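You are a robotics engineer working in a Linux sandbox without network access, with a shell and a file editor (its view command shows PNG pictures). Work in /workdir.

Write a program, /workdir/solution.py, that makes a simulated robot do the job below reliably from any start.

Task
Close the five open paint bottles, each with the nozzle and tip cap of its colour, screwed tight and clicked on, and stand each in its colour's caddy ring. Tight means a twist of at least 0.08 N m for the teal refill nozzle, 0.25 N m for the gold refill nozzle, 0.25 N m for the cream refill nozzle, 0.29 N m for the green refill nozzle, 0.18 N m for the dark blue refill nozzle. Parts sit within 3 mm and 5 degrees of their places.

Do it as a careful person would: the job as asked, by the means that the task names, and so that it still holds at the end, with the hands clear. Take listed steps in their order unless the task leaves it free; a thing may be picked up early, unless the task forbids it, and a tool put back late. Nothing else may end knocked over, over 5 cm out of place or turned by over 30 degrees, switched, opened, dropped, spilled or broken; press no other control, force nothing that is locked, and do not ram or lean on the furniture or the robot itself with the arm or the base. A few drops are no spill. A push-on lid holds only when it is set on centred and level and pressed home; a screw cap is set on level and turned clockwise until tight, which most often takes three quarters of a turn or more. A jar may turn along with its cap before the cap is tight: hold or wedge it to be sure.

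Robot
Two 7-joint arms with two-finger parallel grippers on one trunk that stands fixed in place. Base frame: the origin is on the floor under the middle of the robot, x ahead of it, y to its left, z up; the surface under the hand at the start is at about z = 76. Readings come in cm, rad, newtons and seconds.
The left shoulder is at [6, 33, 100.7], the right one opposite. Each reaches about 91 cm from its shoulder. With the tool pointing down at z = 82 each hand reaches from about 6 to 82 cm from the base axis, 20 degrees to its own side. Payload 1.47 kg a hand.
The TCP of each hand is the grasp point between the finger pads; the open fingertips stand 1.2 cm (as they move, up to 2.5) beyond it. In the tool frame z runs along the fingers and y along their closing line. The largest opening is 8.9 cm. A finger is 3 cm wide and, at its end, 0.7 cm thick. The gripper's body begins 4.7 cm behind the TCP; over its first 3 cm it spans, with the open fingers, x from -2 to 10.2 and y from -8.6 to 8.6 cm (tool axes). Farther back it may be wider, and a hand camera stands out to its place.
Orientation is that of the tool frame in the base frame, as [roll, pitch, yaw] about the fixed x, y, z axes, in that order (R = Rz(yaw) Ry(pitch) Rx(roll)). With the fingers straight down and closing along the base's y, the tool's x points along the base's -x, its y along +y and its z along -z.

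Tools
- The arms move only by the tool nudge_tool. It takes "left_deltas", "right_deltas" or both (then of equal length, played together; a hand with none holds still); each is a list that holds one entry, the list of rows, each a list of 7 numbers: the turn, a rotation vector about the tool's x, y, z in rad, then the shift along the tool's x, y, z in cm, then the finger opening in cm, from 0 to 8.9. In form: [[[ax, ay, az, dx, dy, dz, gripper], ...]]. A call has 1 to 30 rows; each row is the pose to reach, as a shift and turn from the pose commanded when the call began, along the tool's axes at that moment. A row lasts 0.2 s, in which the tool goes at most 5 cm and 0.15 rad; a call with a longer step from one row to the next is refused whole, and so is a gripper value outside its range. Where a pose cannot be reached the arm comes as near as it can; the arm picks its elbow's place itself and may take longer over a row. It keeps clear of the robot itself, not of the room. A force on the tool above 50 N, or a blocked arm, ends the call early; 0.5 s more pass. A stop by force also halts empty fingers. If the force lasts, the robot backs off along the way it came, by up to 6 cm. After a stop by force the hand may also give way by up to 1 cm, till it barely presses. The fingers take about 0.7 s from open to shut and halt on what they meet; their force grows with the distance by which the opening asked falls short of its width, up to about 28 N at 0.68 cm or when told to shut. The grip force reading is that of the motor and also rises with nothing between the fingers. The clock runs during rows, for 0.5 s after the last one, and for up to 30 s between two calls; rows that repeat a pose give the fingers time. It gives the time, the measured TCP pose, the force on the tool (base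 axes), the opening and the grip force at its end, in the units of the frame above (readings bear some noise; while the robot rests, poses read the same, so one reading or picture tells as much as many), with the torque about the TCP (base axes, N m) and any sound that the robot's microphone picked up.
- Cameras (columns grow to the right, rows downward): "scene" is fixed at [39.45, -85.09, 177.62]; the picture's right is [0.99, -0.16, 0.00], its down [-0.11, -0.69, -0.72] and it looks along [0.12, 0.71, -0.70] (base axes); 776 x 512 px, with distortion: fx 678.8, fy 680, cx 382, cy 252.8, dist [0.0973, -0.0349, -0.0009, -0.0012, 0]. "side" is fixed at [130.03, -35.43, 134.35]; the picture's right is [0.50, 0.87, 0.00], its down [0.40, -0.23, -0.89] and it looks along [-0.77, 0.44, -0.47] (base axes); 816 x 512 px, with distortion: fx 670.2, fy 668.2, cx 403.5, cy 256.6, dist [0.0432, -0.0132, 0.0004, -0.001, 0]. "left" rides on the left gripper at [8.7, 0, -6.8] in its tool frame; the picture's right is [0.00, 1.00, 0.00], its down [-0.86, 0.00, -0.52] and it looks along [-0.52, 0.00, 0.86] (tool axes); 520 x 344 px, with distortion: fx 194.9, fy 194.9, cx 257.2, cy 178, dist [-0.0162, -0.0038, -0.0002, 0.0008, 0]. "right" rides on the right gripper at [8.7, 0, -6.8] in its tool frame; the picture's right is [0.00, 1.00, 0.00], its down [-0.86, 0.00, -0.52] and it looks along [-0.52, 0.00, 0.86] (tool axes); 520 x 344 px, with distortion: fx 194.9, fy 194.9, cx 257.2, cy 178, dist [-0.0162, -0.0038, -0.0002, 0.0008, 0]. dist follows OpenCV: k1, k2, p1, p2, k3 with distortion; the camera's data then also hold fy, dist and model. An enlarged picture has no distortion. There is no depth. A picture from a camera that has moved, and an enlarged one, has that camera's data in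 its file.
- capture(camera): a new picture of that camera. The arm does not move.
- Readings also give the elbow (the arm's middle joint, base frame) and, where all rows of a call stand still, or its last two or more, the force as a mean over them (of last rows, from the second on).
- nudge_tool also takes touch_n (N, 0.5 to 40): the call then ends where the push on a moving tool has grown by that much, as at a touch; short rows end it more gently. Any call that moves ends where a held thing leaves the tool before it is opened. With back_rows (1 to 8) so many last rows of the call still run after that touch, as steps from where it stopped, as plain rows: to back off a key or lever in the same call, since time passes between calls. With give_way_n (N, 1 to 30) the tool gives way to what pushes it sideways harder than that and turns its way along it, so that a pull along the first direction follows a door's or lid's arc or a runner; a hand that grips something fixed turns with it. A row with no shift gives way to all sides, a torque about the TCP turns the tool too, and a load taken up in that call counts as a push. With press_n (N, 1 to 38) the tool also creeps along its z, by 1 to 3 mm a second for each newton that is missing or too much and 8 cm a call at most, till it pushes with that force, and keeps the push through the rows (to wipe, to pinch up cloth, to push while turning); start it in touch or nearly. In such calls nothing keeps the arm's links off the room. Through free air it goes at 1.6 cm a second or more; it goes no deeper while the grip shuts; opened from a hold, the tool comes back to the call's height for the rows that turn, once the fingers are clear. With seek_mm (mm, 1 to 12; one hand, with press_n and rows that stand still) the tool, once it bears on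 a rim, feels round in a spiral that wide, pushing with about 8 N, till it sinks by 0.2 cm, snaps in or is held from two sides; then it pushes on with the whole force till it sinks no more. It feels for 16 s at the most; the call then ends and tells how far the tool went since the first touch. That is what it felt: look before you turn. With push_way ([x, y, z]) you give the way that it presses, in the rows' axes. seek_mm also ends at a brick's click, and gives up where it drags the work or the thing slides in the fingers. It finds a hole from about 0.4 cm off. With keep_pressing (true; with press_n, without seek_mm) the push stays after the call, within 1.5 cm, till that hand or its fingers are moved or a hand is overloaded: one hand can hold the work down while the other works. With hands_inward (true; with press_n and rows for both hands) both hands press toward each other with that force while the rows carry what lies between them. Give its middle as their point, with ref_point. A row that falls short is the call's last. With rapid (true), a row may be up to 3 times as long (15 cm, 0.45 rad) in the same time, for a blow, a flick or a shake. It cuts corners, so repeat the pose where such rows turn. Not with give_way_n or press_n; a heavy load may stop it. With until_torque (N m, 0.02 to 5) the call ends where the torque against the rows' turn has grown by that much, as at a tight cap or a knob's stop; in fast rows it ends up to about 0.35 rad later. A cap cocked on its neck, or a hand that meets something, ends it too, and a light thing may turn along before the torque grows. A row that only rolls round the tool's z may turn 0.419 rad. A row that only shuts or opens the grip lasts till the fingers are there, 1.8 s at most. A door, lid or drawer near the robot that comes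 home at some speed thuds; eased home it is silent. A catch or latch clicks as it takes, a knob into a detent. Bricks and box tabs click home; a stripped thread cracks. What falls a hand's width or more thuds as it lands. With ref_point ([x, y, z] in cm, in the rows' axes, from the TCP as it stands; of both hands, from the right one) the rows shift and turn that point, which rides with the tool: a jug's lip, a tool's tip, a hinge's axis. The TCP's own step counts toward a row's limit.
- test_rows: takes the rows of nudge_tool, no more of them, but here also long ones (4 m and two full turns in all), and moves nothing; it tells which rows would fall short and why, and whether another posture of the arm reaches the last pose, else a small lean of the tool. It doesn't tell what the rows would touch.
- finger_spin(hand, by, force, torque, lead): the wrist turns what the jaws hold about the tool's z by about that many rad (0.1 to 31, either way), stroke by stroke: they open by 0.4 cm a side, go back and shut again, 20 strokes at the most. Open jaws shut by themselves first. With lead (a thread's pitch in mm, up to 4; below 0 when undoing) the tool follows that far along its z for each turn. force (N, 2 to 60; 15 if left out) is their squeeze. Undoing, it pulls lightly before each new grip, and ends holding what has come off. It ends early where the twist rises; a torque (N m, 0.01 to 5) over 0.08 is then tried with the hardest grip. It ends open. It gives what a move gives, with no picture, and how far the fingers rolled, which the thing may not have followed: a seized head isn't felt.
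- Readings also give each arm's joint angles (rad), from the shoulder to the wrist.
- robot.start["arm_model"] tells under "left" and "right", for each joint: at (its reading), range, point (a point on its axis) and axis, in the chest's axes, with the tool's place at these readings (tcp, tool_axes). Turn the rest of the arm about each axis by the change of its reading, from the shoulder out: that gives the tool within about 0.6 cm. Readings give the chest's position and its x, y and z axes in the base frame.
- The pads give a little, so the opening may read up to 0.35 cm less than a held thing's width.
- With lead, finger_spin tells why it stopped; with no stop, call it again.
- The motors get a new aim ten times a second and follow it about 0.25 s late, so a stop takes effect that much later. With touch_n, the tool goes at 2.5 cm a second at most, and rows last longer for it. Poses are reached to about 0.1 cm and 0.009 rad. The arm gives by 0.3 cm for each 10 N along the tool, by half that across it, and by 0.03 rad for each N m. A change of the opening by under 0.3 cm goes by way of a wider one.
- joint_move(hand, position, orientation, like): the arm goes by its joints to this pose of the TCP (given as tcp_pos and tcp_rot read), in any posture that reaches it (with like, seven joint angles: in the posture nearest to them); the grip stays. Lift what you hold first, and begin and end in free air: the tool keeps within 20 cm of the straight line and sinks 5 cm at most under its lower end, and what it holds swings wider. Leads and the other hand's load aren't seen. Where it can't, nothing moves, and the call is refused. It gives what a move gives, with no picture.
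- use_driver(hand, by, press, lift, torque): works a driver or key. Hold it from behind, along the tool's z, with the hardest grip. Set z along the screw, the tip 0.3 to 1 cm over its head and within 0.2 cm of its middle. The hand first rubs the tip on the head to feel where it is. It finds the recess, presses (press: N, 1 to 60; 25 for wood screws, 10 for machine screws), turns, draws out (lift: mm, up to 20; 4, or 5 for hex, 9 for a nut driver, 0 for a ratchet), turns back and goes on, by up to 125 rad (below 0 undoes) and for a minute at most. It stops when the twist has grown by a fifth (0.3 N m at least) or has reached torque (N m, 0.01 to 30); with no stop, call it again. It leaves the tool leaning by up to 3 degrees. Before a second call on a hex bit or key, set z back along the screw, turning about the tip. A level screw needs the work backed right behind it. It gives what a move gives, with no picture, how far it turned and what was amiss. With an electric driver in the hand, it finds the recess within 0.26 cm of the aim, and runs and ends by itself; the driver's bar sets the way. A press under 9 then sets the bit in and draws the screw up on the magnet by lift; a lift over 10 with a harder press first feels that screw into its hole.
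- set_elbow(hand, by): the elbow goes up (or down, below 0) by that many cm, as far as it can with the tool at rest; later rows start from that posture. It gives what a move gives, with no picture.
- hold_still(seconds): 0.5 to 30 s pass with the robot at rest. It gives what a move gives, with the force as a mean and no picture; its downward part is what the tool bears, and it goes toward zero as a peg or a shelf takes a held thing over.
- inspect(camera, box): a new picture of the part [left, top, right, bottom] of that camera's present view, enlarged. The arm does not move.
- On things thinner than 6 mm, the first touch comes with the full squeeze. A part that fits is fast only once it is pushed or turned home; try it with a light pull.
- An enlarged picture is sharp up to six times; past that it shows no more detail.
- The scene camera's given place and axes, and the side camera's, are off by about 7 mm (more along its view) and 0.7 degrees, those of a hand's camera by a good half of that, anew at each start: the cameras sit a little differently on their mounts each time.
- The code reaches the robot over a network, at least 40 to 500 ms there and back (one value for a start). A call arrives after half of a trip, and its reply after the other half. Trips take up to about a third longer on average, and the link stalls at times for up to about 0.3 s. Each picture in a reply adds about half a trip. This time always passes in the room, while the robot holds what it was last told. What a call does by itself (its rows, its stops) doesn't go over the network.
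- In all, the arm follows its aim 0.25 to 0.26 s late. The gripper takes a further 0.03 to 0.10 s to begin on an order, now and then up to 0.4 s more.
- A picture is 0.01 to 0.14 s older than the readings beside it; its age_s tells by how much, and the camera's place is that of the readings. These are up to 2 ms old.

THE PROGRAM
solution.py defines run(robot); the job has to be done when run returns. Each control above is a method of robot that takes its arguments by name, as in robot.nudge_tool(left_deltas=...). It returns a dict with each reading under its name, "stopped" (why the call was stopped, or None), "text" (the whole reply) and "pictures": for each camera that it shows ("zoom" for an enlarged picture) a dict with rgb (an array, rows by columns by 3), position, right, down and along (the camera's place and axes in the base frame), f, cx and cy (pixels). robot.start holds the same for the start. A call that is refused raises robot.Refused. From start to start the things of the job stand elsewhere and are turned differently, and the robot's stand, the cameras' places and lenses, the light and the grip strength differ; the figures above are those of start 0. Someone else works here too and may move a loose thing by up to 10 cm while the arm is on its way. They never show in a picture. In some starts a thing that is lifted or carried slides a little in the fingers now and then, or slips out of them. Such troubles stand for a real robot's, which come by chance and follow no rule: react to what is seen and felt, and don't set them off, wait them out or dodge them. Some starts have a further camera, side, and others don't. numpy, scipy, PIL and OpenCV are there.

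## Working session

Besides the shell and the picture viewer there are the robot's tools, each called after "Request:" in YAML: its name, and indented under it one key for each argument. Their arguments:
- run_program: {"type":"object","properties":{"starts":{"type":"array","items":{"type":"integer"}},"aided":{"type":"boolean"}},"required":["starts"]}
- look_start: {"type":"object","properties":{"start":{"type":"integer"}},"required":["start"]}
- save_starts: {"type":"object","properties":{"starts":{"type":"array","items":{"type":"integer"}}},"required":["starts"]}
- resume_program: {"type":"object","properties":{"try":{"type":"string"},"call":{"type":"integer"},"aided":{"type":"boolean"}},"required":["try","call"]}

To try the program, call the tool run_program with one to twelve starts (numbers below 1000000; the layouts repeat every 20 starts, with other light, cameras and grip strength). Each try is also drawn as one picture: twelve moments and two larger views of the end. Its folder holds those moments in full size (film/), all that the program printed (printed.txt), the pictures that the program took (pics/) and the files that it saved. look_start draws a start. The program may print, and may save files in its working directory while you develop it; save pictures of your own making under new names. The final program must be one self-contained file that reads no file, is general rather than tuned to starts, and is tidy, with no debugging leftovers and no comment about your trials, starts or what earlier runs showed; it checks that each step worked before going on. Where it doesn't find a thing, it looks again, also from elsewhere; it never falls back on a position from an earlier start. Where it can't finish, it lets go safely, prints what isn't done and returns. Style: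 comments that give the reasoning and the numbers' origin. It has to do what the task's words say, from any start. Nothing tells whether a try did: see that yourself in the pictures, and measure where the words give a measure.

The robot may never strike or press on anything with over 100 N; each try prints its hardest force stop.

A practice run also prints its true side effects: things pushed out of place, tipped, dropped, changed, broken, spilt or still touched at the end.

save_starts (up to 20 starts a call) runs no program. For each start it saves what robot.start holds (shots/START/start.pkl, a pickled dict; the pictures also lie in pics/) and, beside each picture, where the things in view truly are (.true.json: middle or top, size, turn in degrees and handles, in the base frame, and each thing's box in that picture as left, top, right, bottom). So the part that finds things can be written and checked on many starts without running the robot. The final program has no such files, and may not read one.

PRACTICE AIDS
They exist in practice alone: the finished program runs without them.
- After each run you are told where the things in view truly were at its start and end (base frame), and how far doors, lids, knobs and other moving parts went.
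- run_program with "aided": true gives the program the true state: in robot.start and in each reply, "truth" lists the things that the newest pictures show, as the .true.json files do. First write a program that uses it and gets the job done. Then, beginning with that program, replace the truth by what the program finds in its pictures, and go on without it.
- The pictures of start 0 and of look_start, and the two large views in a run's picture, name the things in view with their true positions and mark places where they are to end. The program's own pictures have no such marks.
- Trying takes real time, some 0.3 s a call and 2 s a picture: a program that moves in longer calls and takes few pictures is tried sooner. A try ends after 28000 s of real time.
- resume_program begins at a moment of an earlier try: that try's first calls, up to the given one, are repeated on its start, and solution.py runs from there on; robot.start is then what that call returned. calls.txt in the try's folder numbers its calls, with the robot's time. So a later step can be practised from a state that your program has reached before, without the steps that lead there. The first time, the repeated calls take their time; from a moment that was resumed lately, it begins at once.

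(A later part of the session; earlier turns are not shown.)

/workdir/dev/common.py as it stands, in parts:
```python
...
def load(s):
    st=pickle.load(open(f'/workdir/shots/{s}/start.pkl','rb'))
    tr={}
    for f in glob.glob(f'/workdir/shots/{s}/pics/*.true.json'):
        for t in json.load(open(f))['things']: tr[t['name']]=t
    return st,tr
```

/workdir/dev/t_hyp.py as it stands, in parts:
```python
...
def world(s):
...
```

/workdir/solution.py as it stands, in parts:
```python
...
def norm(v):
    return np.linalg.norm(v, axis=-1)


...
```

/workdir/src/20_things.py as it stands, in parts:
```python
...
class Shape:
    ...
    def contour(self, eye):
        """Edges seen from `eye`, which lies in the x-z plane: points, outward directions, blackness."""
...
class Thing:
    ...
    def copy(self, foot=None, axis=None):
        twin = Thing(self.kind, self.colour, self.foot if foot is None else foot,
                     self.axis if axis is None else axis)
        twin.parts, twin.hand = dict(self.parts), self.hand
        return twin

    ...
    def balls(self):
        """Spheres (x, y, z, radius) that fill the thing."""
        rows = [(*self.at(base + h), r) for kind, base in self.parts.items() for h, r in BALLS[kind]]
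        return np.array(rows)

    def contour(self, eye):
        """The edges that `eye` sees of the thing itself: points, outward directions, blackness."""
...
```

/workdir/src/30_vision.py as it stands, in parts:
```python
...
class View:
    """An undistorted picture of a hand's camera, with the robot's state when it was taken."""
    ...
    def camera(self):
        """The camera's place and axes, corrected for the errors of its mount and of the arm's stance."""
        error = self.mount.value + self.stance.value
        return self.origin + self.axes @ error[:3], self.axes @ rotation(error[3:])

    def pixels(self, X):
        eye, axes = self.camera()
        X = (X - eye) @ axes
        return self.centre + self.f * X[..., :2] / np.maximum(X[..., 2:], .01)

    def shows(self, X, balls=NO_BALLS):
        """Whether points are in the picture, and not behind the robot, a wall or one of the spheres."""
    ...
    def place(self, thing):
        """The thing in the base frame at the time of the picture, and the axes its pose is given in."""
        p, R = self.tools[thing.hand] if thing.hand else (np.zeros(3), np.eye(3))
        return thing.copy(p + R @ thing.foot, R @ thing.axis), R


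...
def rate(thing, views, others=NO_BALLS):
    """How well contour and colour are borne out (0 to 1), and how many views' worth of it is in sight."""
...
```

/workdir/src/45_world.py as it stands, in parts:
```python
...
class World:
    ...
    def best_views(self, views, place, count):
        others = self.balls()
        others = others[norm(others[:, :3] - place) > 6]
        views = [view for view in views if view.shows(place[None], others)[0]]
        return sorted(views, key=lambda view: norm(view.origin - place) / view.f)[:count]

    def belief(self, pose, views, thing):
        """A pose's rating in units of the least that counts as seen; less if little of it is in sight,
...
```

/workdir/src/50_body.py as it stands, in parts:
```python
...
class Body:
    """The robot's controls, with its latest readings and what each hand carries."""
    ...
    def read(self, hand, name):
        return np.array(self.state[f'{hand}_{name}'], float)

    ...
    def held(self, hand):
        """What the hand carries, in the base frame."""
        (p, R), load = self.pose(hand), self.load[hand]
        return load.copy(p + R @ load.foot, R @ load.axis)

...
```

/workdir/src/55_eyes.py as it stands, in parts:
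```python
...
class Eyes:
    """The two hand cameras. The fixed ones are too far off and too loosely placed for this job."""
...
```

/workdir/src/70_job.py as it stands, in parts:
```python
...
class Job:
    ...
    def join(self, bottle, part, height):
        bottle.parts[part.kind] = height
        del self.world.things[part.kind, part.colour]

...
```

```bash
cd /workdir; cat src/70_job.py
```

```text
# ---------------------------------------------------------------- the job

# The least twist in N m that counts as tight.
TIGHT = {'teal': .08, 'gold': .25, 'cream': .25, 'green': .29, 'dark blue': .18}
# A tight nozzle's foot stands this high over the bottle's.
SCREWED = 11.1
# Both arms work well here: one comes in from the side, the other from above.
WORK_SPOT, SPARE_SPOT = np.array([52, 10]), np.array([52, -15])
# Between the pads a thing can slide and turn in their plane, but hardly out of it.
IN_HAND = [.4, .05, .4, .02, .2, .02]


class NoWay(Trouble):
    """No grasp or path was found; nothing has been disturbed."""


def doubt_of(thing):
    """How far a thing may be from where it was last seen; one camera alone needs its height given."""
    if thing.tilt < 1:
        return [.5, .5, .05, .003, .003, .003]
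    return [.5, .5, .1, .03, .03, .15] if thing.tilt > 80 else [.3, .3, .1, .04, .04, .04]


class Job:
    def __init__(self, robot):
        self.body, self.world = Body(robot), World()
        self.eyes, self.planner = Eyes(self.body, self.world), Planner(self.body, self.world)
        self.surveys = 0

    def travel(self, hand, p, R, q, ahead=None):
        legs = self.planner.route(hand, p, R, q, ahead)
        for p, R, long, q in legs or []:
            if q is None:
                self.body.slide(hand, p, R, long)
            else:
                self.body.swing(hand, p, R, q)
        return legs is not None

    def park(self, hand):
        """Take an empty hand up beside its shoulder, out of the other's way."""
        arm = self.body.arms[hand]
        p, R = np.array([24., 44 * arm.side, TABLE + 36]), tool_axes(.3 * arm.side, 0.)
        q, strain = arm.postures(p, R)
        q = q[strain.argmin()]
        if norm(self.body.pose(hand)[0] - p) > 2 and not (self.surveys and self.travel(hand, p, R, q)):
            now = self.body.pose(hand)[0]
            if now[2] < TABLE + 30:
                self.body.slide(hand, np.r_[now[:2] + .15 * (arm.shoulder - now)[:2], TABLE + 30], touch_n=8)
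        if norm(self.body.posture(hand) - q) > .3:
            self.body.swing(hand, p, R, q)

    def survey(self):
        """Look over the whole table; each time from slightly different places."""
        views, triples = [], []
        for hand in HANDS:
            self.park(hand)
        for hand in HANDS:
            more = self.eyes.tour(hand, 2.5 * heading(2.4 * self.surveys) * (self.surveys > 0))
            views, triples = views + more[0], triples + more[1]
            self.park(hand)
        self.eyes.locate(views, triples)
        self.surveys += 1

    def watch(self, hand, X):
        """Bring the hand's camera to where it sees the points X; returns whether that could be done."""
        return any(self.travel(hand, *lookout) for lookout in self.planner.lookouts(hand, X)[:8])

    def clasp(self, grasps, thing, riders=()):
        """Close a hand on a thing with the first of the grasps that it can get to, and return that."""
        body = self.body
        for grasp in grasps[:12]:
            hand, (p, R) = grasp.hand, aim(grasp.R, grasp.held, thing)
            if abs(body.opening[hand] - grasp.opening) > .01:
                body.fingers(hand, grasp.opening)
            hover = p - STANDOFF * R[:, 2]
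            if self.travel(hand, hover, R, grasp.q, between(hover, R, p, R, [.3, .6, 1])):
                break
        else:
            raise NoWay(f'there is no way to the {thing}')
        things = [thing, *riders]
        self.eyes.measure(things, [self.eyes.zoom(hand, thing.balls())], [doubt_of(t) for t in things])
        p, R = aim(R, grasp.held, thing)
        body.slide(hand, p - (STANDOFF - 1) * R[:, 2], R)
        self.close_in(hand, p, R, grasp.width, thing)
        return grasp

    def close_in(self, hand, p, R, width, thing):
        """Feel the way to a grasp, and shut the fingers on a part of that width."""
        body = self.body
        # The last few mm are made up in small steps, as a long move ends up to 3 mm off.
        if body.slide(hand, p - .3 * R[:, 2], R, step=.6, touch_n=4):
            if norm(body.pose(hand)[0] - p) > .6:
                raise Trouble(f'the fingers met something on their way to the {thing}')
        else:
            body.settle(hand, p, R, .1)
        body.fingers(hand, 0)
        # The pads give by up to 0.35 cm.
        if not -.45 < body.gap(hand) - width < .25:
            self.world.ghosts.append((thing, thing.middle))
            raise Trouble(f'the fingers did not close on the {thing}')

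    def take(self, grasps, thing):
        """Pick a thing up and see how it lies in the fingers."""
        body = self.body
        grasp = self.clasp(grasps, thing)
        hand = grasp.hand
        p, R = body.pose(hand)
        thing.foot, thing.axis = (thing.foot - p) @ R * [1, 0, 1], unit(thing.axis @ R * [1, 0, 1])
        thing.hand, body.load[hand] = hand, thing
        body.slide(hand, p + 1.2 * UP, step=.4)
        self.back_out(hand)
        self.eyes.measure([thing], [self.eyes.zoom(hand, body.held(hand).balls())], IN_HAND)
        return grasp

    def back_out(self, hand):
        if self.body.slide(hand, self.body.pose(hand)[0] + self.planner.way_out(hand), step=.8, touch_n=8):
            raise Trouble(f'the {hand} hand caught on something')

    def let_go(self, hand, opening):
        """Open the fingers, note where the load stands, and back away."""
        load = self.body.load[hand]
        if load:
            self.world.put(load, self.body.held(hand))
            self.body.load[hand] = None
        self.body.fingers(hand, opening)

    def carry(self, hand, goal, height, opening):
        """Bring the load to `height` over its goal."""
        for p, R, q in self.planner.deliveries(hand, goal, height, opening)[:10]:
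            if self.travel(hand, p + height * UP, R, q, between(p + height * UP, R, p, R, [.5, 1])):
                return
        raise NoWay(f'there is no way to carry the {goal} on')

    def lower(self, hand, depth, force, step=.12):
        """Go straight down till the push has grown by `force`; the default step gives 6 mm a second."""
        down = -self.body.pose(hand)[1][2]
        depths = np.linspace(0, depth, min(int(depth / step) + 2, 31))[1:]
        return self.body.rows(hand, np.outer(depths, np.r_[0, 0, 0, down]), touch_n=force)

    def set_down(self, hand, goal, opening):
        """Stand or lay the load on the mat."""
        body, thing = self.body, self.body.load[hand]
        self.carry(hand, goal, 2.5, opening)
        self.eyes.measure([thing], [self.eyes.zoom(hand, body.held(hand).balls())], IN_HAND)
        p, R = aim(body.pose(hand)[1], thing, goal)
        if body.slide(hand, p + .8 * UP, R, step=.4, touch_n=4) or not self.lower(hand, 2, 2.5):
            raise Trouble(f'the {thing} did not come down on the mat')
        self.let_go(hand, opening)
        self.world.put(thing, goal.copy(np.r_[thing.foot[:2], goal.foot[2]]))
        self.back_out(hand)
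        self.eyes.measure([thing], [self.eyes.zoom(hand, thing.balls())], doubt_of(thing))

    def shift(self, thing, near):
        """Move a thing to a free spot on the mat: upright if one grasp allows that, else as it lies."""
        spots = self.planner.free_spots(thing, near)
        yaw = np.arctan2(thing.axis[1], thing.axis[0])
        for spot, yaw in [(spot, None) for spot in spots[:3]] + [(spot, yaw) for spot in spots[:3] if thing.tilt > 45]:
            goal = self.world.resting(thing, spot, yaw)[-1]
            if thing.kind == 'bottle' and 'nozzle' not in thing.parts and not self.planner.vises(goal, [thing]):
                continue
            grasps = self.planner.grasps(thing, goal, 2.5)
            if grasps:
                grasp = self.take(grasps, thing)
                self.set_down(grasp.hand, goal, grasp.opening)
                return self.park(grasp.hand)
        raise NoWay(f'the {thing} cannot be moved')

    def line_up(self, hand, cameras):
        """Bring the load to 3 mm over its seat, as both cameras see it; returns the pose it is to end in."""
        body, thing = self.body, self.body.load[hand]
        for attempt in range(4):
            onto, goal = self.world.seat(thing)
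            balls = np.r_[body.held(hand).balls(), onto.balls()]
            near = balls[norm(balls[:, :3] - goal.at(SEATS[thing.kind][1])) < (13 if thing.kind == 'bottle' else 7)]
            self.eyes.measure([thing, onto], [self.eyes.zoom(camera, near) for camera in cameras],
                              [IN_HAND, [.3, .3, .1, .004, .004, .004]], .4 if attempt else .8)
            goal = self.world.seat(thing)[1]
            now, axes = body.pose(hand)
            p, R = aim(axes, thing, goal)
            p = p + (SEATS[thing.kind][1] + .3) * UP
            off = body.held(hand).foot - goal.foot
            if attempt and norm(off[:2]) < .06 and norm(R - axes).max() < .03:
                break
            if norm(p - now) > .5:
                body.slide(hand, p + .2 * UP, R, step=.5)
            body.settle(hand, p, R)
        return goal

    def fit_on(self, thing):
        """Set a nozzle on its bottle, press a cap on its nozzle, or stand a bottle in its ring."""
        body, world = self.body, self.world
        (onto, goal), depth = world.seat(thing), SEATS[thing.kind][1]
        grasps = self.planner.grasps(thing, goal, depth + 2)
        if not grasps:
            self.shift(thing, WORK_SPOT if thing.kind == 'bottle' else SPARE_SPOT)
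            grasps = self.planner.grasps(thing, goal, depth + 2)
        grasp = self.take(grasps, thing)
        hand, other = grasp.hand, other_hand(grasp.hand)
        self.carry(hand, goal, depth + 2, grasp.opening)
        marks = np.r_[goal.at([depth - 1, depth]), body.held(hand).at([0., .7])]
        cameras = [hand] + [other] * self.watch(other, marks)
        for _ in range(3):
            goal = self.line_up(hand, cameras)
            if depth < 2 or not self.lower(hand, depth - .6, 3, .25):
                self.lower(hand, min(depth, 1.6) + 1, 3)
            height = body.held(hand).foot[2] - goal.foot[2]
            if height < .35:
                break
            # It has landed on the rim.
            body.slide(hand, body.pose(hand)[0] + (depth + .8 - height) * UP, step=.4)
        else:
            raise Trouble(f'the {thing} will not go on')
        if thing.kind == 'cap':
            self.press(hand)
        self.let_go(hand, grasp.opening)
        world.put(thing, goal)
        self.back_out(hand)
        self.eyes.measure([thing, onto], [self.eyes.zoom(camera, thing.balls()) for camera in cameras],
                          [[.3, .3, .3, .1, .1, .1], [.3, .3, .1, .004, .004, .004]])
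        for camera in cameras:
            self.park(camera)
        if not world.seated(thing):
            raise Trouble(f'the {thing} does not sit right')

    def press(self, hand):
        """Push a cap till it snaps on, which takes about 10 N, then take the load off the arm."""
        body = self.body
        for _ in range(4):
            self.lower(hand, 1.2, 9, .08)
            snapped = 'snap' in body.state['text'] or 'click' in body.state['text']
            if snapped or body.read(hand, 'contact_force')[2] > 25:
                break
        for _ in range(8):
            if body.read(hand, 'contact_force')[2] < 4:
                break
            body.slide(hand, body.pose(hand)[0] + .15 * UP)
        if not snapped:
            raise Trouble('the cap did not click on')

    def wind_back(self, hand):
        """Roll the wrist anticlockwise to 0.6 rad short of its end."""
        self.body.roll(hand, self.body.arms[hand].side * self.body.posture(hand)[6] - 2.45, .35)

    def tighten(self, hand, least, zero):
        """Turn on in small steps; returns whether the twist got safely over `least`. Single readings
        scatter by up to 0.1 N m, and the pads slip at 0.4 to 0.55 N m, before the thread takes harm."""
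        twists = []
        for _ in range(16):
            self.body.roll(hand, .05, .03)
            twists.append(abs(self.body.read(hand, 'torque')[2] - zero))
            if min(([0] + twists)[-2:]) > 1.15 * least + .08:
                return True
        return np.mean(twists[-8:]) > 1.1 * least

    def screw(self, bottle, nozzle):
        """One hand holds the bottle; the other turns the nozzle tight from above, stroke by stroke."""
        body, eyes = self.body, self.eyes
        vise = self.clasp(self.planner.vises(bottle, [bottle, nozzle]), bottle, [nozzle])
        hand, (R, q), width = other_hand(vise.hand), vise.turner, 2 * GRIPS['nozzle'][0]
        # The fingertips end 3 mm over the collar's lower edge.
        grip, hover = fingertip(width) + .3, 6 * UP
        body.fingers(hand, width + 1.7)
        p = nozzle.foot + grip * UP
        if not self.travel(hand, p + hover, R, q, between(p + hover, R, p, R, [.5, 1])):
            raise Trouble(f'there is no way to the {nozzle}')

        def look_round(turn):
            views = [eyes.zoom(hand, nozzle.balls())]
            turn()
            views.append(eyes.zoom(hand, nozzle.balls()))
            eyes.measure([nozzle, bottle], views, [[.3, .3, .3, .1, .1, .1], [.3, .3, .05, .01, .01, .01]])

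        look_round(lambda: self.wind_back(hand))
        if not self.world.seated(nozzle):
            raise Trouble(f'the {nozzle} does not sit level')
        R = body.pose(hand)[1]
        R, zero = swing(R[:, 2], -bottle.axis) @ R, body.read(hand, 'torque')[2]
        self.close_in(hand, nozzle.at(.7) + (grip - .7) * bottle.axis, R, width, nozzle)
        # From set on to tight takes about 9 rad; a stroke gives 5.
        for _ in range(6):
            stroke = min(2.3 + body.arms[hand].side * body.posture(hand)[6], 4.8)
            tight = body.roll(hand, stroke, .25, press_n=4, until_torque=.06) and self.tighten(hand, TIGHT[nozzle.colour], zero)
            body.fingers(hand, width + 1.1)
            if tight:
                break
            self.wind_back(hand)
            body.fingers(hand, 0)
        else:
            raise Trouble(f'the {nozzle} does not get tight')
        body.slide(hand, body.pose(hand)[0] + hover)
        nozzle.foot = bottle.at(SCREWED)
        look_round(lambda: body.roll(hand, np.sign(body.arms[hand].side * body.posture(hand)[6]) * 2.2, .35))
        if norm(nozzle.foot - bottle.at(SCREWED)) > .3:
            raise Trouble(f'the {nozzle} is not screwed home')
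        self.join(bottle, nozzle, SCREWED)
        self.park(hand)
        self.let_go(vise.hand, vise.opening)
        self.back_out(vise.hand)
        self.park(vise.hand)

    def join(self, bottle, part, height):
        bottle.parts[part.kind] = height
        del self.world.things[part.kind, part.colour]

    def do(self, colour):
        """Close one bottle and stand it in its ring, going on from wherever it has got to."""
        world = self.world
        bottle, nozzle, cap, ring = (world.things.get((kind, colour)) for kind in ('bottle', 'nozzle', 'cap', 'ring'))
        for thing in world.lost.intersection([bottle, nozzle, cap, ring]):
            raise Trouble(f'the {thing} has not been found')
        if nozzle:
            if not world.seated(nozzle):
                vises = self.planner.vises(bottle, [bottle]) if bottle.tilt < 1 else []
                if not vises or vises[0].cost > 4:
                    self.shift(bottle, WORK_SPOT)
                self.fit_on(nozzle)
            self.screw(bottle, nozzle)
        if cap:
            if bottle.tilt > 3:
                self.shift(bottle, WORK_SPOT)
            self.fit_on(cap)
            self.join(bottle, cap, SEATS['cap'][0])
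        self.fit_on(bottle)

    def done(self, colour):
        bottle = self.world.things['bottle', colour]
        return len(bottle.parts) == 3 and self.world.seated(bottle)

    def recover(self):
        """Put down what is carried, let go of what is held, and take both hands clear."""
        body, world = self.body, self.world
        for hand in sorted(HANDS, key=lambda hand: (bool(body.load[hand]), -body.pose(hand)[0][2])):
            load = body.load[hand]
            if load and body.gap(hand) < .4:
                world.lost.add(load)
                load.hand = body.load[hand] = load = None
            try:
                if load:
                    self.rescue(hand)
                elif not body.opening[hand]:
                    body.fingers(hand, min(body.gap(hand) + 1.7, WIDE_OPEN))
                if self.surveys and body.pose(hand)[0][2] < TABLE + 30:
                    self.back_out(hand)
                self.park(hand)
            except Trouble as trouble:
                print(f'While clearing up, {trouble}.')

    def rescue(self, hand):
        """Put the load down at a free spot, or failing that on whatever is under it."""
        body, load = self.body, self.body.load[hand]
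        opening, axis = min(body.gap(hand) + 1.8, WIDE_OPEN), body.held(hand).axis
        self.back_out(hand)
        for spot in self.planner.free_spots(load, body.pose(hand)[0][:2])[:3]:
            for yaw in (None, np.arctan2(axis[1], axis[0]), 0., np.pi):
                try:
                    return self.set_down(hand, self.world.resting(load, spot, yaw)[-1], opening)
                except NoWay:
                    continue
        while body.pose(hand)[0][2] > TABLE + 2 and not self.lower(hand, 6, 3, .3):
            pass
        self.let_go(hand, opening)

    def work(self):
        """Do the colours one by one. After trouble, look again and go on; five setbacks end a colour."""
        setbacks, stale = dict.fromkeys(COLOURS, 0), True
        while True:
            colours = [colour for colour in COLOURS if not self.done(colour) and setbacks[colour] < 5]
            if not colours:
                return
            colour = colours[0]
            try:
                if stale:
                    self.survey()
                colour = min(colours, key=lambda colour: 40 * setbacks[colour] + self.effort(colour))
                if not self.done(colour):
                    self.do(colour)
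                stale = False
            except Trouble as trouble:
                print(f'{colour}: {trouble}.')
                setbacks[colour] += 1
                stale = not isinstance(trouble, NoWay) or setbacks[colour] > 1
                self.recover()

    def effort(self, colour):
        """Bottles near the work spot go first, which clears the way for those behind them."""
        bottle = self.world.things['bottle', colour]
        return norm(bottle.foot[:2] - WORK_SPOT) - 50 * (len(bottle.parts) > 1)


def run(robot):
    job = Job(robot)
    try:
        job.work()
    finally:
        job.recover()
        left = [colour for colour in COLOURS if not job.done(colour)]
        print('Not done: ' + ', '.join(left) + '.' if left else 'All five bottles are closed and in their rings.')
```

```bash
cd /workdir; cat dev/mock.py dev/env.py dev/build.py dev/common.py dev/data.py; ls runs | tail -30
```

```text
# kinematic mock of the robot: checks planning and job logic with true positions
exec(open('/workdir/dev/env.py').read())
import os,traceback
class Refused(Exception): pass
class Mock:
    Refused=Refused
    def __init__(s,layout):
        s.start,s.tr=load(layout); s.arms={h:Arm(s.start,h) for h in HANDS}
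        s.q={h:np.array(s.start[h+'_joint angles']) for h in HANDS}; s.gap=dict.fromkeys(HANDS,8.9); s.t=0; s.n=0; s.turned=0; s.tight=False; s.minroom=9
    def reply(s,stopped=None,text=''):
        r=dict(stopped=stopped,text=text,t=s.t); s.n+=1
        for h in HANDS:
            p,R=s.arms[h].forward(s.q[h])[:2]
            r.update({h+'_tcp_pos':p,h+'_tcp_rot':Rotation.from_matrix(R).as_euler('xyz'),h+'_joint angles':s.q[h],h+'_finger_gap':s.gap[h],h+'_contact_force':[0,0,0],h+'_torque':[0,0,.5*s.tight]})
        return r
    def joint_move(s,hand,position,orientation,like):
        q,ok=s.arms[hand].follow(np.array(like),np.array([position]),Rotation.from_euler('xyz',orientation).as_matrix()[None])
        if not ok: raise Refused('unreachable')
        s.q[hand]=q[0]; s.t+=3; s.swings=getattr(s,'swings',0)+bool(s.job.body.load[hand]); return s.reply()
    def nudge_tool(s,left_deltas=None,right_deltas=None,touch_n=None,press_n=None,until_torque=None):
        h='left' if left_deltas else 'right'; rows=np.array((left_deltas or right_deltas)[0]); arm=s.arms[h]; job=s.job
        assert len(rows)<=30 and 0<=rows[0,6]<=8.9
        d=np.diff(np.r_[np.zeros((1,7)),rows],axis=0); Rs=np.r_[np.eye(3)[None],rotation(rows[:,:3])]; a=norm(rotvec(inverse(Rs[:-1])@Rs[1:]))
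        assert norm(d[:,3:6]).max()<=5 and a.max()<=(.419 if not rows[:,[0,1,3,4,5]].any() else .15),(norm(d[:,3:6]).max(),a.max())
        p,R=arm.forward(s.q[h])[:2]; s.t+=.5+.2*len(rows)
        if rows[0,6]>0: s.gap[h]=rows[0,6]; s.tight=False
        elif not rows[:,:6].any():
            tip=p+R[:,2]*1.5; t=min(job.world.loose(),key=lambda t:t.distance(tip)); s.gap[h]={'bottle':4.25 if (tip-t.foot)@t.axis<10.8 else 2.45,'nozzle':2.45,'cap':1.22}[t.kind]
        for row in rows:
            q,ok=arm.follow(s.q[h],(p+R@row[3:6])[None],(R@rotation(row[:3]))[None])
            if not ok: return s.reply(None,'out of reach')
            s.q[h]=q[0]; L=job.body.load[h]
            if touch_n and L and (R@row[3:6])[2]<0:
                pp,RR=arm.forward(s.q[h])[:2]; hd=L.copy(pp+RR@L.foot,RR@L.axis); seat=job.world.seat(L)
                z=seat[1].foot[2] if seat and norm((seat[1].foot-hd.foot)[:2])<1 else job.world.resting(L,hd.middle,None if hd.tilt<45 else 0.)[-1].foot[2]
                if hd.foot[2]<z+.05: return s.reply('touch','snap')
            if until_torque and s.turned+row[2]>9: s.turned=0; s.tight=True; return s.reply('torque')
        if until_torque: s.turned+=rows[-1,2]
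        return s.reply()
def setup(layout):
    m=Mock(layout); job=m.job=Job(m); W=job.world; tr=m.tr
    src=[s for s in STARTS if s%20==layout]
    d=pickle.load(open(f'/workdir/dev/worlds/{src[0] if src else 126}.pkl','rb'))
    c=tr['bottle caddy']; yaw=np.radians(c['yaw']); off=np.zeros(3); 
    for k,col in enumerate(COL): W.put(W.things['ring',col],Thing('ring',col,np.r_[c['centre'][:2],78]+(k-2)*6*heading(yaw)))
    W.set_base(); rng=np.random.default_rng(layout)
    for kind in TN:
        for col in COL:
            T=tr[col+TN[kind]]; a=np.radians(T['tilt']); y=1.5 if kind=='bottle' and T['tilt']>45 else 0. if T['tilt']<45 else rng.uniform(0,6.28)
            ax=d['axes'][kind,col] if src else np.sin(a)*heading(y)+np.cos(a)*UP
            if not T['tilt']: ax=UP
            W.put(W.things[kind,col],Thing(kind,col,np.array(T['centre'])-ax*SHAPES[kind].height/2,ax))
    if src:
        W.mat,W.strip,W.board=[Box(*b) for b in d['boxes']]; W.set_clutter(d['points'])
        feet = W.strip.middle + np.outer(np.arange(-9, 10, 4.5), W.strip.axes[:, 0]); W.pegs = Balls(np.array([(*foot[:2], W.strip.top + h, .35) for foot in feet for h in (.35, 1.)]))
    return m,job
def mockrun(layout):
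    m,job=setup(layout); job.surveys=1; t0=time.time()
    for h in HANDS: job.surveys=0; job.park(h); job.surveys=1
    job.survey=lambda:[job.park(h) for h in HANDS]; job.eyes.zoom=lambda*a:None; job.eyes.measure=lambda*a:None
    oc=job.clasp
    def clasp(gs,thing,*a):
        g=oc(gs,thing,*a); print('  %s:%s c%.1f lean%.0f dip%.0f h%.1f #%d @%s'%(str(thing)[:2]+thing.kind[0].upper()+'v'*hasattr(g,'turner'),g.hand[0],g.cost,np.degrees(np.arctan2(g.held.axis[0],-g.held.axis[2])),np.degrees(np.arccos(-g.R[2,2].clip(-1,1))),-g.held.foot@g.held.axis,gs.index(g),np.round(thing.foot[:2])),end='\n' if len(thing.parts)==3 else ''); return g
    job.clasp=clasp; ow=job.watch
    def watch(*a):
        r=ow(*a)
        if not r: print(' NOWATCH',end='')
        return r
    job.watch=watch
    job.work(); print('layout',layout,'done',[job.done(c) for c in COL],'calls',m.n,'sim t %.0f'%m.t,'loaded swings',m.swings,'cpu %.0f'%(time.time()-t0),flush=True)
if __name__=='__main__':
    for l in map(int,sys.argv[1:]): mockrun(l)
import sys,glob,time; sys.path.insert(0,'/workdir/dev')
from data import *; from tile import tile
for _f in sorted(glob.glob('/workdir/src/*.py')): exec(compile(open(_f).read(),_f,'exec'))
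np.set_printoptions(precision=2,suppress=True,linewidth=170)
COL=['teal','gold','cream','green','dark blue']
TN={'bottle':' refill bottle','nozzle':' refill nozzle','cap':' tip cap'}
def mkviews(s,zoom=True):
    P,tr=survey(s); st=load(s%20)[0]; arms={h:Arm(st,h) for h in HANDS}; mounts={h:PoseError([.4,.4,.6],.007) for h in HANDS}; V=[]; ST={}; WL=[]
    for p in P:
        if zoom is not None and p['zoom']!=zoom: continue
        r=p['state']; tools={h:(np.array(r[h+'_tcp_pos']),Rotation.from_euler('xyz',r[h+'_tcp_rot']).as_matrix()) for h in HANDS}
        body=np.concatenate([np.r_[carried(gripper_balls(r[h+'_finger_gap']),*tools[h]),arm_balls(arms[h],r[h+'_joint angles'])] for h in HANDS])
        V.append(View(p,p['hand'],mounts[p['hand']],ST.setdefault(tuple(p['position']),PoseError([.06]*3,.0012)),tools,body,WL)); V[-1].zoom=p['zoom']
    return V,mounts,tr
def draw(view,things,z=3,crop=None,others=np.zeros((0,4)),balls=False):
    im=cv2.resize(view.rgb,None,fx=z,fy=z,interpolation=cv2.INTER_CUBIC); eye=view.camera()[0]
    if balls:
        for b in view.body:
            d=(b[:3]-eye)@view.camera()[1][:,2]
            if d>b[3]+.5:
                uv=(view.pixels(b[:3])+.5)*z
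                if np.abs(uv).max()<5000: cv2.circle(im,tuple(np.int32(uv).tolist()),int(b[3]*view.f/d*z),(0,255,255),1)
    for t in things:
        t=view.place(t)[0]; X,a,b=t.contour(eye); ok=view.shows(X+.05*a,others)
        for x,o,bb in zip((view.pixels(X)+.5)*z,ok,b):
            if np.abs(x).max()<5000: cv2.circle(im,tuple(np.int32(x).tolist()),1,((255,0,255) if bb else (255,0,0)) if o else (0,0,255),-1)
    if crop:
        t=view.place(things[0])[0]; c=(view.pixels(t.middle)+.5)*z
        im=cv2.getRectSubPix(im,(crop,crop),tuple(map(float,c)))
    return im
def truething(tr,c,k):
    t=tr[c+TN[k]]; return Thing(k,c,np.array(t['centre'])-UP*SHAPES[k].height/2),t['tilt']
import sys
def build(parts,out='/workdir/solution.py'):
    open(out,'w').write('\n\n'.join(open('/workdir/'+p).read().rstrip('\n')+'\n' for p in parts))
if __name__=='__main__': build(sys.argv[1:])
import pickle, json, glob, os, numpy as np, cv2
from PIL import Image
def load(s):
    st=pickle.load(open(f'/workdir/shots/{s}/start.pkl','rb'))
    tr={}
    for f in glob.glob(f'/workdir/shots/{s}/pics/*.true.json'):
        for t in json.load(open(f))['things']: tr[t['name']]=t
    return st,tr
import pickle,glob,cv2,numpy as np
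from common import load
STARTS=sorted(int(f.split('start')[1].split('/')[0]) for f in glob.glob('/workdir/runs/*/survey.pkl'))
def survey(s):
    P=pickle.load(open(sorted(glob.glob(f'/workdir/runs/*_start{s}/survey.pkl'))[-1],'rb'))
    for p in P: p['rgb']=cv2.imdecode(p['rgb'],1)
    return P,load(s%20)[1]
005_start10
005_start30
005_start50
006_start0
006_start10
006_start11
006_start5
006_start6
007_start10
007_start11
008_start100
008_start101
008_start102
008_start103
008_start104
008_start108
008_start110
008_start112
008_start114
008_start115
008_start116
008_start117
009_start121
009_start123
009_start126
009_start130
009_start132
009_start134
009_start136
009_start137
```

```bash
cd /workdir; cat dev/exp_base.py; ls runs/007_start10 runs/007_start10/pics | head -40; head -20 runs/007_start10/calls.txt; python -c "
import json;d=json.load(open('/workdir/shots/0/pics/000_scene.true.json'));print(d.keys());print(d['things'][0]);print([t['name'] for t in d['things']])"
```

```text
import numpy as np, pickle, time
from scipy.spatial.transform import Rotation as Rot
def rv(v): return Rot.from_rotvec(v).as_matrix()
def Rz(a): return rv([0,0,a])
LOG=open('log.txt','w')
D=np.diag([-1.,1,-1])
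def proj(p,X):
    d=np.array(X)-p['position']; z=d@p['along']
    return p['cx']+p['f']*(d@p['right'])/z, p['cy']+p['f']*(d@p['down'])/z
class B:
    def __init__(s,robot):
        s.robot=robot; s.r=robot.start; s.g={h:s.r[h+'_finger_gap'] for h in('left','right')}; s.log=[]; s.maxcalls=260; s.quiet=True; s.pics=[]
        s.cam={c:p for c,p in s.r['pictures'].items()}
    def pose(s,h): return np.array(s.r[h+'_tcp_pos'],float), Rot.from_euler('xyz',s.r[h+'_tcp_rot']).as_matrix()
    def call(s,name,**k):
        if len(s.log)>s.maxcalls: raise RuntimeError('too many calls')
        r=getattr(s.robot,name)(**k)
        if 'out of reach' in r['text']: print([l for l in r['text'].split('\n') if 'out of reach' in l]); raise RuntimeError('reach')
        if 'left_tcp_pos' in r: s.r=r
        s.log.append((name,k,{a:b for a,b in r.items() if a!='pictures'}))
        return r
    def show(s,h,tag=''):
        r=s.r; print(tag,h,'t',r['t'],r[h+'_tcp_pos'],r[h+'_tcp_rot'],'F',r[h+'_contact_force'],'T',r[h+'_torque'],'gap',r[h+'_finger_gap'],r[h+'_grasp_force'],'q7',r[h+'_joint angles'][6],(r['stopped'] or '')[:70],[l for l in r['text'].split('\n') if not l.startswith(('left','right','chest','t:','stopped'))],file=LOG)
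    def rows(s,h,P,R,g,step=4,ang=.14):
        p,R0=s.pose(h)
        d=R0.T@(np.array(P)-p); w=Rot.from_matrix(R0.T@R).as_rotvec()
        n=int(max(np.linalg.norm(d)/step,np.linalg.norm(w)/ang))+1
        return [list(map(float,[*(w*i/n),*(d*i/n),g])) for i in range(1,n+1)]
    def move(s,h,P,R=None,g=None,step=4,hold=0,**k):
        if g is not None: s.g[h]=min(g,8.9)
        if R is None: R=s.pose(h)[1]
        rows=s.rows(h,P,R,s.g[h],step)
        if len(rows)>30:
            s.call('nudge_tool',**{h+'_deltas':[rows[:30]]},**k); return s.move(h,P,R,g,step,hold,**k)
        rows=(rows+[rows[-1]]*hold)[:30]
        r=s.call('nudge_tool',**{h+'_deltas':[rows]},**k)
        p,R1=s.pose(h); s.err=p-P
        if not s.quiet: s.show(h,'err %s %.4f'%(np.round(p-P,2),np.linalg.norm(Rot.from_matrix(R1.T@R).as_rotvec())))
        return r
    def jm(s,h,P,R,like):
        q=Kin(s.robot.start,h).ik(np.array(P,float),R,like)
        r=s.call('joint_move',hand=h,position=list(map(float,P)),orientation=list(Rot.from_matrix(R).as_euler('xyz')),like=list(q)); s.show(h,'jm'); return r
    def grip(s,h,g):
        s.g[h]=g; r=s.call('nudge_tool',**{h+'_deltas':[[[0,0,0,0,0,0,g]]]}); s.show(h,'grip'); return r
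    def shot(s,cam,X=None,w=60,tag=''):
        if X is None: r=s.call('capture',camera=cam); p=r['pictures'][cam]; s.cam[cam]=p
        else:
            p=s.cam[cam]
            if cam in('left','right'):
                t,R=s.pose(cam); p=dict(p,position=t+R@[8.7,0,-6.8],right=R[:,1],down=R@[-.8557,0,-.5174],along=R@[-.5174,0,.8557])
            u,v=proj(p,X); H,W=p['rgb'].shape[:2]; hh=w*H/W
            u=np.clip(u,w,W-w); v=np.clip(v,hh,H-hh)
            r=s.call('inspect',camera=cam,box=[int(u-w),int(v-hh),int(u+w),int(v+hh)]); p=r['pictures']['zoom']
        s.pics.append(dict(p,cam=cam,tag=tag,left=s.pose('left'),right_pose=s.pose('right'),gap={h:s.r[h+'_finger_gap'] for h in s.g},truth=r.get('truth')))
        return p
    def save(s):
        LOG.flush(); pickle.dump((s.log,s.pics),open('log.pkl','wb'))
runs/007_start10:
calls.txt
film
film.png
log.pkl
log.txt
pics
printed.txt
solution.py

runs/007_start10/pics:
000_left.json
000_left.png
000_right.json
000_right.png
000_scene.json
000_scene.png
000_side.json
000_side.png
022_right.json
022_right.png
026_right.json
026_right.png
028_right.json
028_right.png
031_right.json
031_right.png
034_right.json
034_right.png
040_right.json
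040_right.png
055_right.json
055_right.png
059_right.json
059_right.png
072_zoom.json
072_zoom.png
074_right.json
074_right.png
081_zoom.json
1 5.7 s joint_move
2 8.3 s joint_move
3 9.6 s nudge_tool
4 10.8 s nudge_tool
5 11.8 s nudge_tool
6 12.9 s nudge_tool
7 14.0 s nudge_tool
8 15.1 s nudge_tool
9 16.9 s nudge_tool
10 18.2 s nudge_tool
11 19.4 s nudge_tool
12 20.5 s nudge_tool
13 21.6 s nudge_tool
14 22.7 s nudge_tool
15 23.8 s nudge_tool
16 25.1 s nudge_tool
17 26.7 s nudge_tool
18 26.8 s capture
19 29.0 s nudge_tool
20 30.6 s nudge_tool
dict_keys(['time_s', 'things'])
{'name': 'bottle caddy', 'centre': [69.4, 15.6, 79.0], 'size': [31.0, 7.6, 4.4], 'yaw': 105.0, 'tilt': 0, 'foot_top_z': [76.8, 81.2], 'box': [388, 192, 487, 304]}
['bottle caddy', 'teal refill bottle', 'gold refill bottle', 'cream refill bottle', 'green refill bottle', 'dark blue refill bottle', 'teal refill nozzle', 'teal tip cap', 'gold refill nozzle', 'gold tip cap', 'cream refill nozzle', 'cream tip cap', 'green refill nozzle', 'green tip cap', 'dark blue refill nozzle', 'dark blue tip cap']
```

```bash
cd /workdir; df -h . | tail -1; du -sh runs; cat > dev/dbg.py <<'EOF'
# ======== DEV ONLY: logging
import pickle, time, traceback, os
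np.set_printoptions(precision=2, suppress=True, linewidth=200)
_LOG = open('log.txt', 'w'); _S = dict(n=0, t=0, truth={}, m=0, t0=time.time(), depth=0, job=None)
_TN = {'bottle': ' refill bottle', 'nozzle': ' refill nozzle', 'cap': ' tip cap'}
def _log(*a): print(' ' * _S['depth'] + ' '.join(map(str, a)), file=_LOG, flush=True)
_call = Body.call
def _dcall(self, name, **k):
    _S['n'] += 1
    if _S['n'] > _MAXCALLS: raise KeyboardInterrupt('too many calls')
    try: r = _call(self, name, **k)
    except Trouble as e:
        _S['n'] -= 1; _log('REFUSED', name, e); raise
    for t in r.get('truth') or []: _S['truth'][t['name']] = dict(t, n=_S['n'])
    if name == 'inspect': return r
    h = k.get('hand') or ('left' if 'left_deltas' in k else 'right')
    rows = k.get(h + '_deltas'); opts = {a: b for a, b in k.items() if not a.endswith('deltas') and name == 'nudge_tool'}
    extra = [l for l in r['text'].split('\n') if l and not l.startswith(('left', 'right', 'chest', 't:', 'stopped'))]
    _log(f"#{_S['n']} t{r['t']:.0f} {name[:5]} {h[0]}", f'{len(rows[0])}r {np.array(rows[0][-1])}' if rows else '', opts or '', '->', np.array(r[h + '_tcp_pos']), 'F', r[h + '_contact_force'], 'T', r[h + '_torque'][2],
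         'g', r[h + '_finger_gap'], 'q7', r[h + '_joint angles'][6], (r['stopped'] or '')[:90], ' | '.join(extra)[:260] if extra and ('reach' in r['text'] or 'heard' in r['text']) else '')
    return r
Body.call = _dcall
def _err(thing, view=None):
    T = _S['truth'].get(thing.colour + _TN.get(thing.kind, '?'))
    if not T: return ''
    t = _S['job'].body.held(thing.hand) if thing.hand else thing
    return f"err {t.middle - T['centre']} tilt {t.tilt:.1f}/{T['tilt']} age {_S['n'] - T['n']}"
def _draw(view, things, others):
    im = view.rgb.copy(); eye = view.camera()[0]
    for t in things:
        t = view.place(t)[0]; X, a, b = t.contour(eye); ok = view.shows(X + .05 * a, others)
        for x, o, bb in zip(view.pixels(X), ok, b):
            if np.abs(x).max() < 5000: cv2.circle(im, tuple(np.int32(x + .5).tolist()), 1, ((255, 0, 255) if bb else (255, 0, 0)) if o else (0, 0, 255), -1)
    return cv2.resize(im, (520, 344))
def _pack(views):
    out = []
    for v in views:
        w = View.__new__(View); w.__dict__.update(v.__dict__); w.rgb = cv2.imencode('.jpg', v.rgb, [1, 96])[1]; out.append(_plain(w))
    return out
def _plain(o):
    if isinstance(o, (list, tuple)): return [_plain(a) for a in o]
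    if isinstance(o, Thing): return dict(_c='Thing', **{k: v for k, v in o.__dict__.items() if k != 'shape'})
    if isinstance(o, (View, Box, PoseError, Balls)): return dict(_c=type(o).__name__, **{k: _plain(v) for k, v in o.__dict__.items()})
    return o
_measure = Eyes.measure
def _dmeasure(self, things, views, *a, **k):
    _S['m'] += 1; before = [t.copy() for t in things]; others = self.world.balls(things)
    rec = dict(n=_S['n'], things=_plain(before), views=_pack(views), a=a, k=k, others=others, truth=dict(_S['truth']))
    try: return _measure(self, things, views, *a, **k)
    finally:
        for t, b in zip(things, before):
            rest = np.concatenate([others] + [views[0].place(o)[0].balls() for o in things if o is not t])
            _log(f"M{_S['m']} {t} moved {t.middle - b.middle} turn {np.degrees(norm(t.axis - b.axis)):.1f} rate", [np.array(rate(t, [v], rest)) for v in views], _err(t))
        os.makedirs('m', exist_ok=True); rec['after'] = _plain([t.copy() for t in things]); pickle.dump(rec, open(f"m/{_S['m']:03d}.pkl", 'wb'))
        cv2.imwrite(f"m/{_S['m']:03d}.jpg", np.hstack([_draw(v, things, others) for v in views])[..., ::-1])
Eyes.measure = _dmeasure
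def _world(w):
    return dict(things={k: _plain(t) for k, t in w.things.items()}, lost=[k for k, t in w.things.items() if t in w.lost], clutter=None if w.clutter is None else np.float16(w.clutter),
                **{k: _plain(getattr(w, k)) for k in ('mat', 'strip', 'base', 'board', 'pegs')})
_locate = Eyes.locate
def _dlocate(self, views, triples):
    t0 = time.process_time()
    pickle.dump(dict(views=_pack(views), triples=[_pack(t) for t in triples], world=_world(self.world), truth=dict(_S['truth'])), open(f"survey{_S['n']}.pkl", 'wb'))
    try: return _locate(self, views, triples)
    finally:
        w = self.world; _log('LOCATE cpu %.0f' % (time.process_time() - t0), 'mounts', [m.value * [1, 1, 1, 57, 57, 57] for m in self.mounts.values()])
        pickle.dump(dict(_world(w), mounts=[m.value for m in self.mounts.values()]), open(f"world{_S['n']}.pkl", 'wb'))
        for t in w.things.values():
            _log('  ', t, 'LOST' if t in w.lost else f'{t.foot} b {w.belief(t, w.best_views(views, t.middle, 10), t):.2f} ' + _err(t))
Eyes.locate = _dlocate
def _wrap(cls, name):
    f = getattr(cls, name)
    def g(self, *a, **k):
        _log(f'> {name}', *[x for x in a if isinstance(x, (str, Thing, int, float))], '(%.0f)' % (time.time() - _S['t0'])); _S['depth'] += 1
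        try:
            r = f(self, *a, **k)
            if isinstance(r, Grasp): _log('grasp', r.hand, 'cost %.1f lean %.0f dip %.0f h %.1f' % (r.cost, np.degrees(np.arctan2(r.held.axis[0], -r.held.axis[2])), np.degrees(np.arccos(-r.R[2, 2].clip(-1, 1))), -r.held.foot @ r.held.axis))
            return r
        except Trouble as e:
            if not hasattr(e, 'seen'): e.seen = 1; _log('TROUBLE', e)
            raise
        finally: _S['depth'] -= 1
    setattr(cls, name, g)
for _n in 'park survey watch clasp take back_out let_go carry set_down shift line_up fit_on press tighten screw do recover rescue'.split():
    if hasattr(Job, _n): _wrap(Job, _n)
_init = Job.__init__
def _dinit(self, robot):
    _init(self, robot); _S['job'] = self
Job.__init__ = _dinit
if _MAXTROUBLE:
    _recover = Job.recover
    def _drecover(self):
        _S['rec'] = _S.get('rec', 0) + 1
        if _S['rec'] > _MAXTROUBLE: raise KeyboardInterrupt('too much trouble')
        return _recover(self)
    Job.recover = _drecover
_run = run
def run(robot):
    try: _run(robot)
    except KeyboardInterrupt as e: print('ABORT', e)
    except Exception: _log(traceback.format_exc()); print(traceback.format_exc()[-600:])
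    print('calls', _S['n'], 'real %.0f' % (time.time() - _S['t0']), 'cpu %.0f' % time.process_time())
EOF
cat > dev/build.py <<'EOF'
# python dev/build.py            -> final program
# python dev/build.py MAXCALLS MAXTROUBLE [extra.py] -> with dev logging
import sys,glob
parts=[open(p).read().rstrip('\n')+'\n' for p in sorted(glob.glob('/workdir/src/*.py'))]
if len(sys.argv)>1:
    parts.append(f'_MAXCALLS, _MAXTROUBLE = {sys.argv[1]}, {sys.argv[2]}\n'+open('/workdir/dev/dbg.py').read())
    parts+=[open(p).read() for p in sys.argv[3:]]
open('/workdir/solution.py','w').write('\n\n'.join(parts))
EOF
python dev/build.py 330 1; python -c "import ast;ast.parse(open('solution.py').read())"; python -m pyflakes solution.py 2>&1 | head
```

```text
/dev/vda        252G  2.2G   79G   3% /
554M	runs
python3.13: No module named pyflakes
```

Request:
run_program:
  starts: [0,11,10]
  aided: true

```text
start 0: the program ran to its end; ended at 238 s after 165 calls; force stops 0; side effects: none; picture: runs/010_start0/film.png
truly, at the start (base frame, cm): bottle caddy middle [69.4, 15.6, 79.0], turned 105.0 degrees; teal refill bottle middle [56.0, 22.1, 82.9], turned -92.0 degrees; gold refill bottle middle [64.5, 53.0, 82.9], turned -89.0 degrees; cream refill bottle middle [72.3, 37.0, 82.9], turned 41.0 degrees; green refill bottle middle [44.6, 27.9, 82.9], turned 81.0 degrees; dark blue refill bottle middle [43.5, 38.3, 82.9], turned -29.0 degrees; teal refill nozzle middle [42.0, 0.9, 78.9], turned -135.0 degrees; teal tip cap middle [46.2, -27.2, 77.1], turned 78.0 degrees; gold refill nozzle middle [65.9, -17.1, 78.9], turned -105.0 degrees; gold tip cap middle [53.9, -13.6, 77.9], turned 42.0 degrees; cream refill nozzle middle [72.1, -13.1, 78.9],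 turned -113.0 degrees; cream tip cap middle [42.8, -24.3, 77.1], turned 93.0 degrees; green refill nozzle middle [56.1, -18.0, 78.9], turned -137.0 degrees; green tip cap middle [48.1, 21.7, 77.9], turned -177.0 degrees; dark blue refill nozzle middle [58.7, 13.7, 78.9], turned 145.0 degrees; dark blue tip cap middle [47.0, 1.2, 78.7], turned -12.0 degrees
truly, at the end (base frame, cm): bottle caddy middle [69.4, 15.6, 79.0], turned 105.0 degrees; teal refill bottle middle [56.0, 22.1, 82.9], turned -92.0 degrees; gold refill bottle middle [64.5, 53.0, 82.9], turned -89.0 degrees; cream refill bottle middle [72.3, 37.0, 82.9], turned 41.0 degrees; green refill bottle middle [44.6, 27.9, 82.9], turned 81.0 degrees; dark blue refill bottle middle [43.5, 38.3, 82.9], turned -29.0 degrees; teal refill nozzle middle [42.0, 0.9, 78.9], turned -135.0 degrees; teal tip cap middle [46.2, -27.2, 77.1], turned 78.0 degrees; gold refill nozzle middle [65.9, -17.1, 78.9], turned -105.0 degrees; gold tip cap middle [53.9, -13.6, 77.9], turned 42.0 degrees; cream refill nozzle middle [72.1, -13.1, 78.9], turned -113.0 degrees; cream tip cap middle [42.8, -24.3, 77.1], turned 93.0 degrees; green refill nozzle middle [56.1, -18.0, 78.9], turned -137.0 degrees; green tip cap middle [48.1, 21.7, 77.9], turned -177.0 degrees; dark blue refill nozzle middle [58.7, 13.7, 78.9], turned 145.0 degrees; dark blue tip cap middle [47.0, 1.2, 78.7], turned -12.0 degrees
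teal: the teal ring has not been found.
green: the green ring has not been found.
ABORT too much trouble
calls 165 real 447 cpu 104

start 11: the program ran to its end; ended at 236 s after 166 calls; force stops 0; side effects: none; picture: runs/010_start11/film.png
truly, at the start (base frame, cm): bottle caddy middle [70.1, -2.6, 79.0], turned 86.0 degrees; teal refill bottle middle [44.4, 3.3, 82.9], turned 4.0 degrees; gold refill bottle middle [64.2, 36.6, 82.9], turned -48.0 degrees; cream refill bottle middle [73.8, 17.0, 82.9], turned 93.0 degrees; green refill bottle middle [62.9, 25.1, 82.9], turned 98.0 degrees; dark blue refill bottle middle [53.5, 6.2, 82.9], turned -84.0 degrees; teal refill nozzle middle [61.3, -5.6, 78.9], turned -74.0 degrees; teal tip cap middle [61.9, -11.0, 77.9], turned -10.0 degrees; gold refill nozzle middle [65.4, -37.7, 78.9], turned -4.0 degrees; gold tip cap middle [47.8, -39.7, 77.1], turned -35.0 degrees; cream refill nozzle middle [64.1, -31.3, 78.9], turned 89.0 degrees; cream tip cap middle [41.7, -38.9, 77.1], turned 67.0 degrees; green refill nozzle middle [61.0, -48.1, 78.1], turned 134.0 degrees; green tip cap middle [56.8, 12.0, 77.9], turned 120.0 degrees; dark blue refill nozzle middle [60.3, -42.9, 78.1], turned 164.0 degrees; dark blue tip cap middle [42.1, -4.2, 77.9], turned 123.0 degrees
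truly, at the end (base frame, cm): bottle caddy middle [70.1, -2.6, 79.0], turned 86.0 degrees; teal refill bottle middle [44.4, 3.3, 82.9], turned 4.0 degrees; gold refill bottle middle [64.2, 36.6, 82.9], turned -48.0 degrees; cream refill bottle middle [73.8, 17.0, 82.9], turned 93.0 degrees; green refill bottle middle [62.9, 25.1, 82.9], turned 98.0 degrees; dark blue refill bottle middle [53.5, 6.2, 82.9], turned -84.0 degrees; teal refill nozzle middle [61.3, -5.6, 78.9], turned -74.0 degrees; teal tip cap middle [61.9, -11.0, 77.9], turned -10.0 degrees; gold refill nozzle middle [65.4, -37.7, 78.9], turned -4.0 degrees; gold tip cap middle [47.8, -39.7, 77.1], turned -35.0 degrees; cream refill nozzle middle [64.1, -31.3, 78.9], turned 89.0 degrees; cream tip cap middle [41.7, -38.9, 77.1], turned 67.0 degrees; green refill nozzle middle [61.0, -48.1, 78.1], turned 134.0 degrees; green tip cap middle [56.8, 12.0, 77.9], turned 120.0 degrees; dark blue refill nozzle middle [60.3, -42.9, 78.1], turned 164.0 degrees; dark blue tip cap middle [42.1, -4.2, 77.9], turned 123.0 degrees
dark blue: the dark blue ring has not been found.
teal: the teal ring has not been found.
ABORT too much trouble
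calls 166 real 482 cpu 125

start 10: the program ran to its end; ended at 198 s after 165 calls; force stops 0; side effects: none; picture: runs/010_start10/film.png
truly, at the start (base frame, cm): bottle caddy middle [67.8, -9.3, 79.0], turned -85.0 degrees; teal refill bottle middle [58.1, 32.1, 82.9], turned -174.0 degrees; gold refill bottle middle [71.7, 22.7, 82.9], turned 26.0 degrees; cream refill bottle middle [70.7, 31.0, 82.9], turned 53.0 degrees; green refill bottle middle [46.2, 4.5, 82.9], turned 35.0 degrees; dark blue refill bottle middle [43.7, 25.9, 82.9], turned -141.0 degrees; teal refill nozzle middle [53.0, -8.5, 78.9], turned -172.0 degrees; teal tip cap middle [41.6, -32.0, 77.9], turned -19.0 degrees; gold refill nozzle middle [68.1, -43.2, 78.9], turned -7.0 degrees; gold tip cap middle [59.2, -39.5, 77.9], turned -2.0 degrees; cream refill nozzle middle [71.2, -37.4, 78.9], turned 9.0 degrees; cream tip cap middle [43.8, -29.5, 77.9], turned -173.0 degrees; green refill nozzle middle [57.4, -17.2, 78.9], turned -127.0 degrees; green tip cap middle [48.1, -14.6, 77.9], turned -47.0 degrees; dark blue refill nozzle middle [48.4, -4.0, 78.9], turned 118.0 degrees; dark blue tip cap middle [59.3, -44.7, 76.6], turned 179.0 degrees
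truly, at the end (base frame, cm): bottle caddy middle [67.8, -9.3, 79.0], turned -85.0 degrees; teal refill bottle middle [58.1, 32.1, 82.9], turned -174.0 degrees; gold refill bottle middle [71.7, 22.7, 82.9], turned 26.0 degrees; cream refill bottle middle [70.7, 31.0, 82.9], turned 53.0 degrees; green refill bottle middle [46.2, 4.5, 82.9], turned 35.0 degrees; dark blue refill bottle middle [43.7, 25.9, 82.9], turned -141.0 degrees; teal refill nozzle middle [53.0, -8.5, 78.9], turned -172.0 degrees; teal tip cap middle [41.6, -32.0, 77.9], turned -19.0 degrees; gold refill nozzle middle [68.1, -43.2, 78.9], turned -7.0 degrees; gold tip cap middle [59.2, -39.5, 77.9], turned -2.0 degrees; cream refill nozzle middle [71.2, -37.4, 78.9], turned 9.0 degrees; cream tip cap middle [43.8, -29.5, 77.9], turned -173.0 degrees; green refill nozzle middle [57.4, -17.2, 78.9], turned -127.0 degrees; green tip cap middle [48.1, -14.6, 77.9], turned -47.0 degrees; dark blue refill nozzle middle [48.4, -4.0, 78.9], turned 118.0 degrees; dark blue tip cap middle [59.3, -44.7, 76.6], turned 179.0 degrees
green: the green ring has not been found.
dark blue: the dark blue ring has not been found.
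ABORT too much trouble
calls 165 real 451 cpu 132
```

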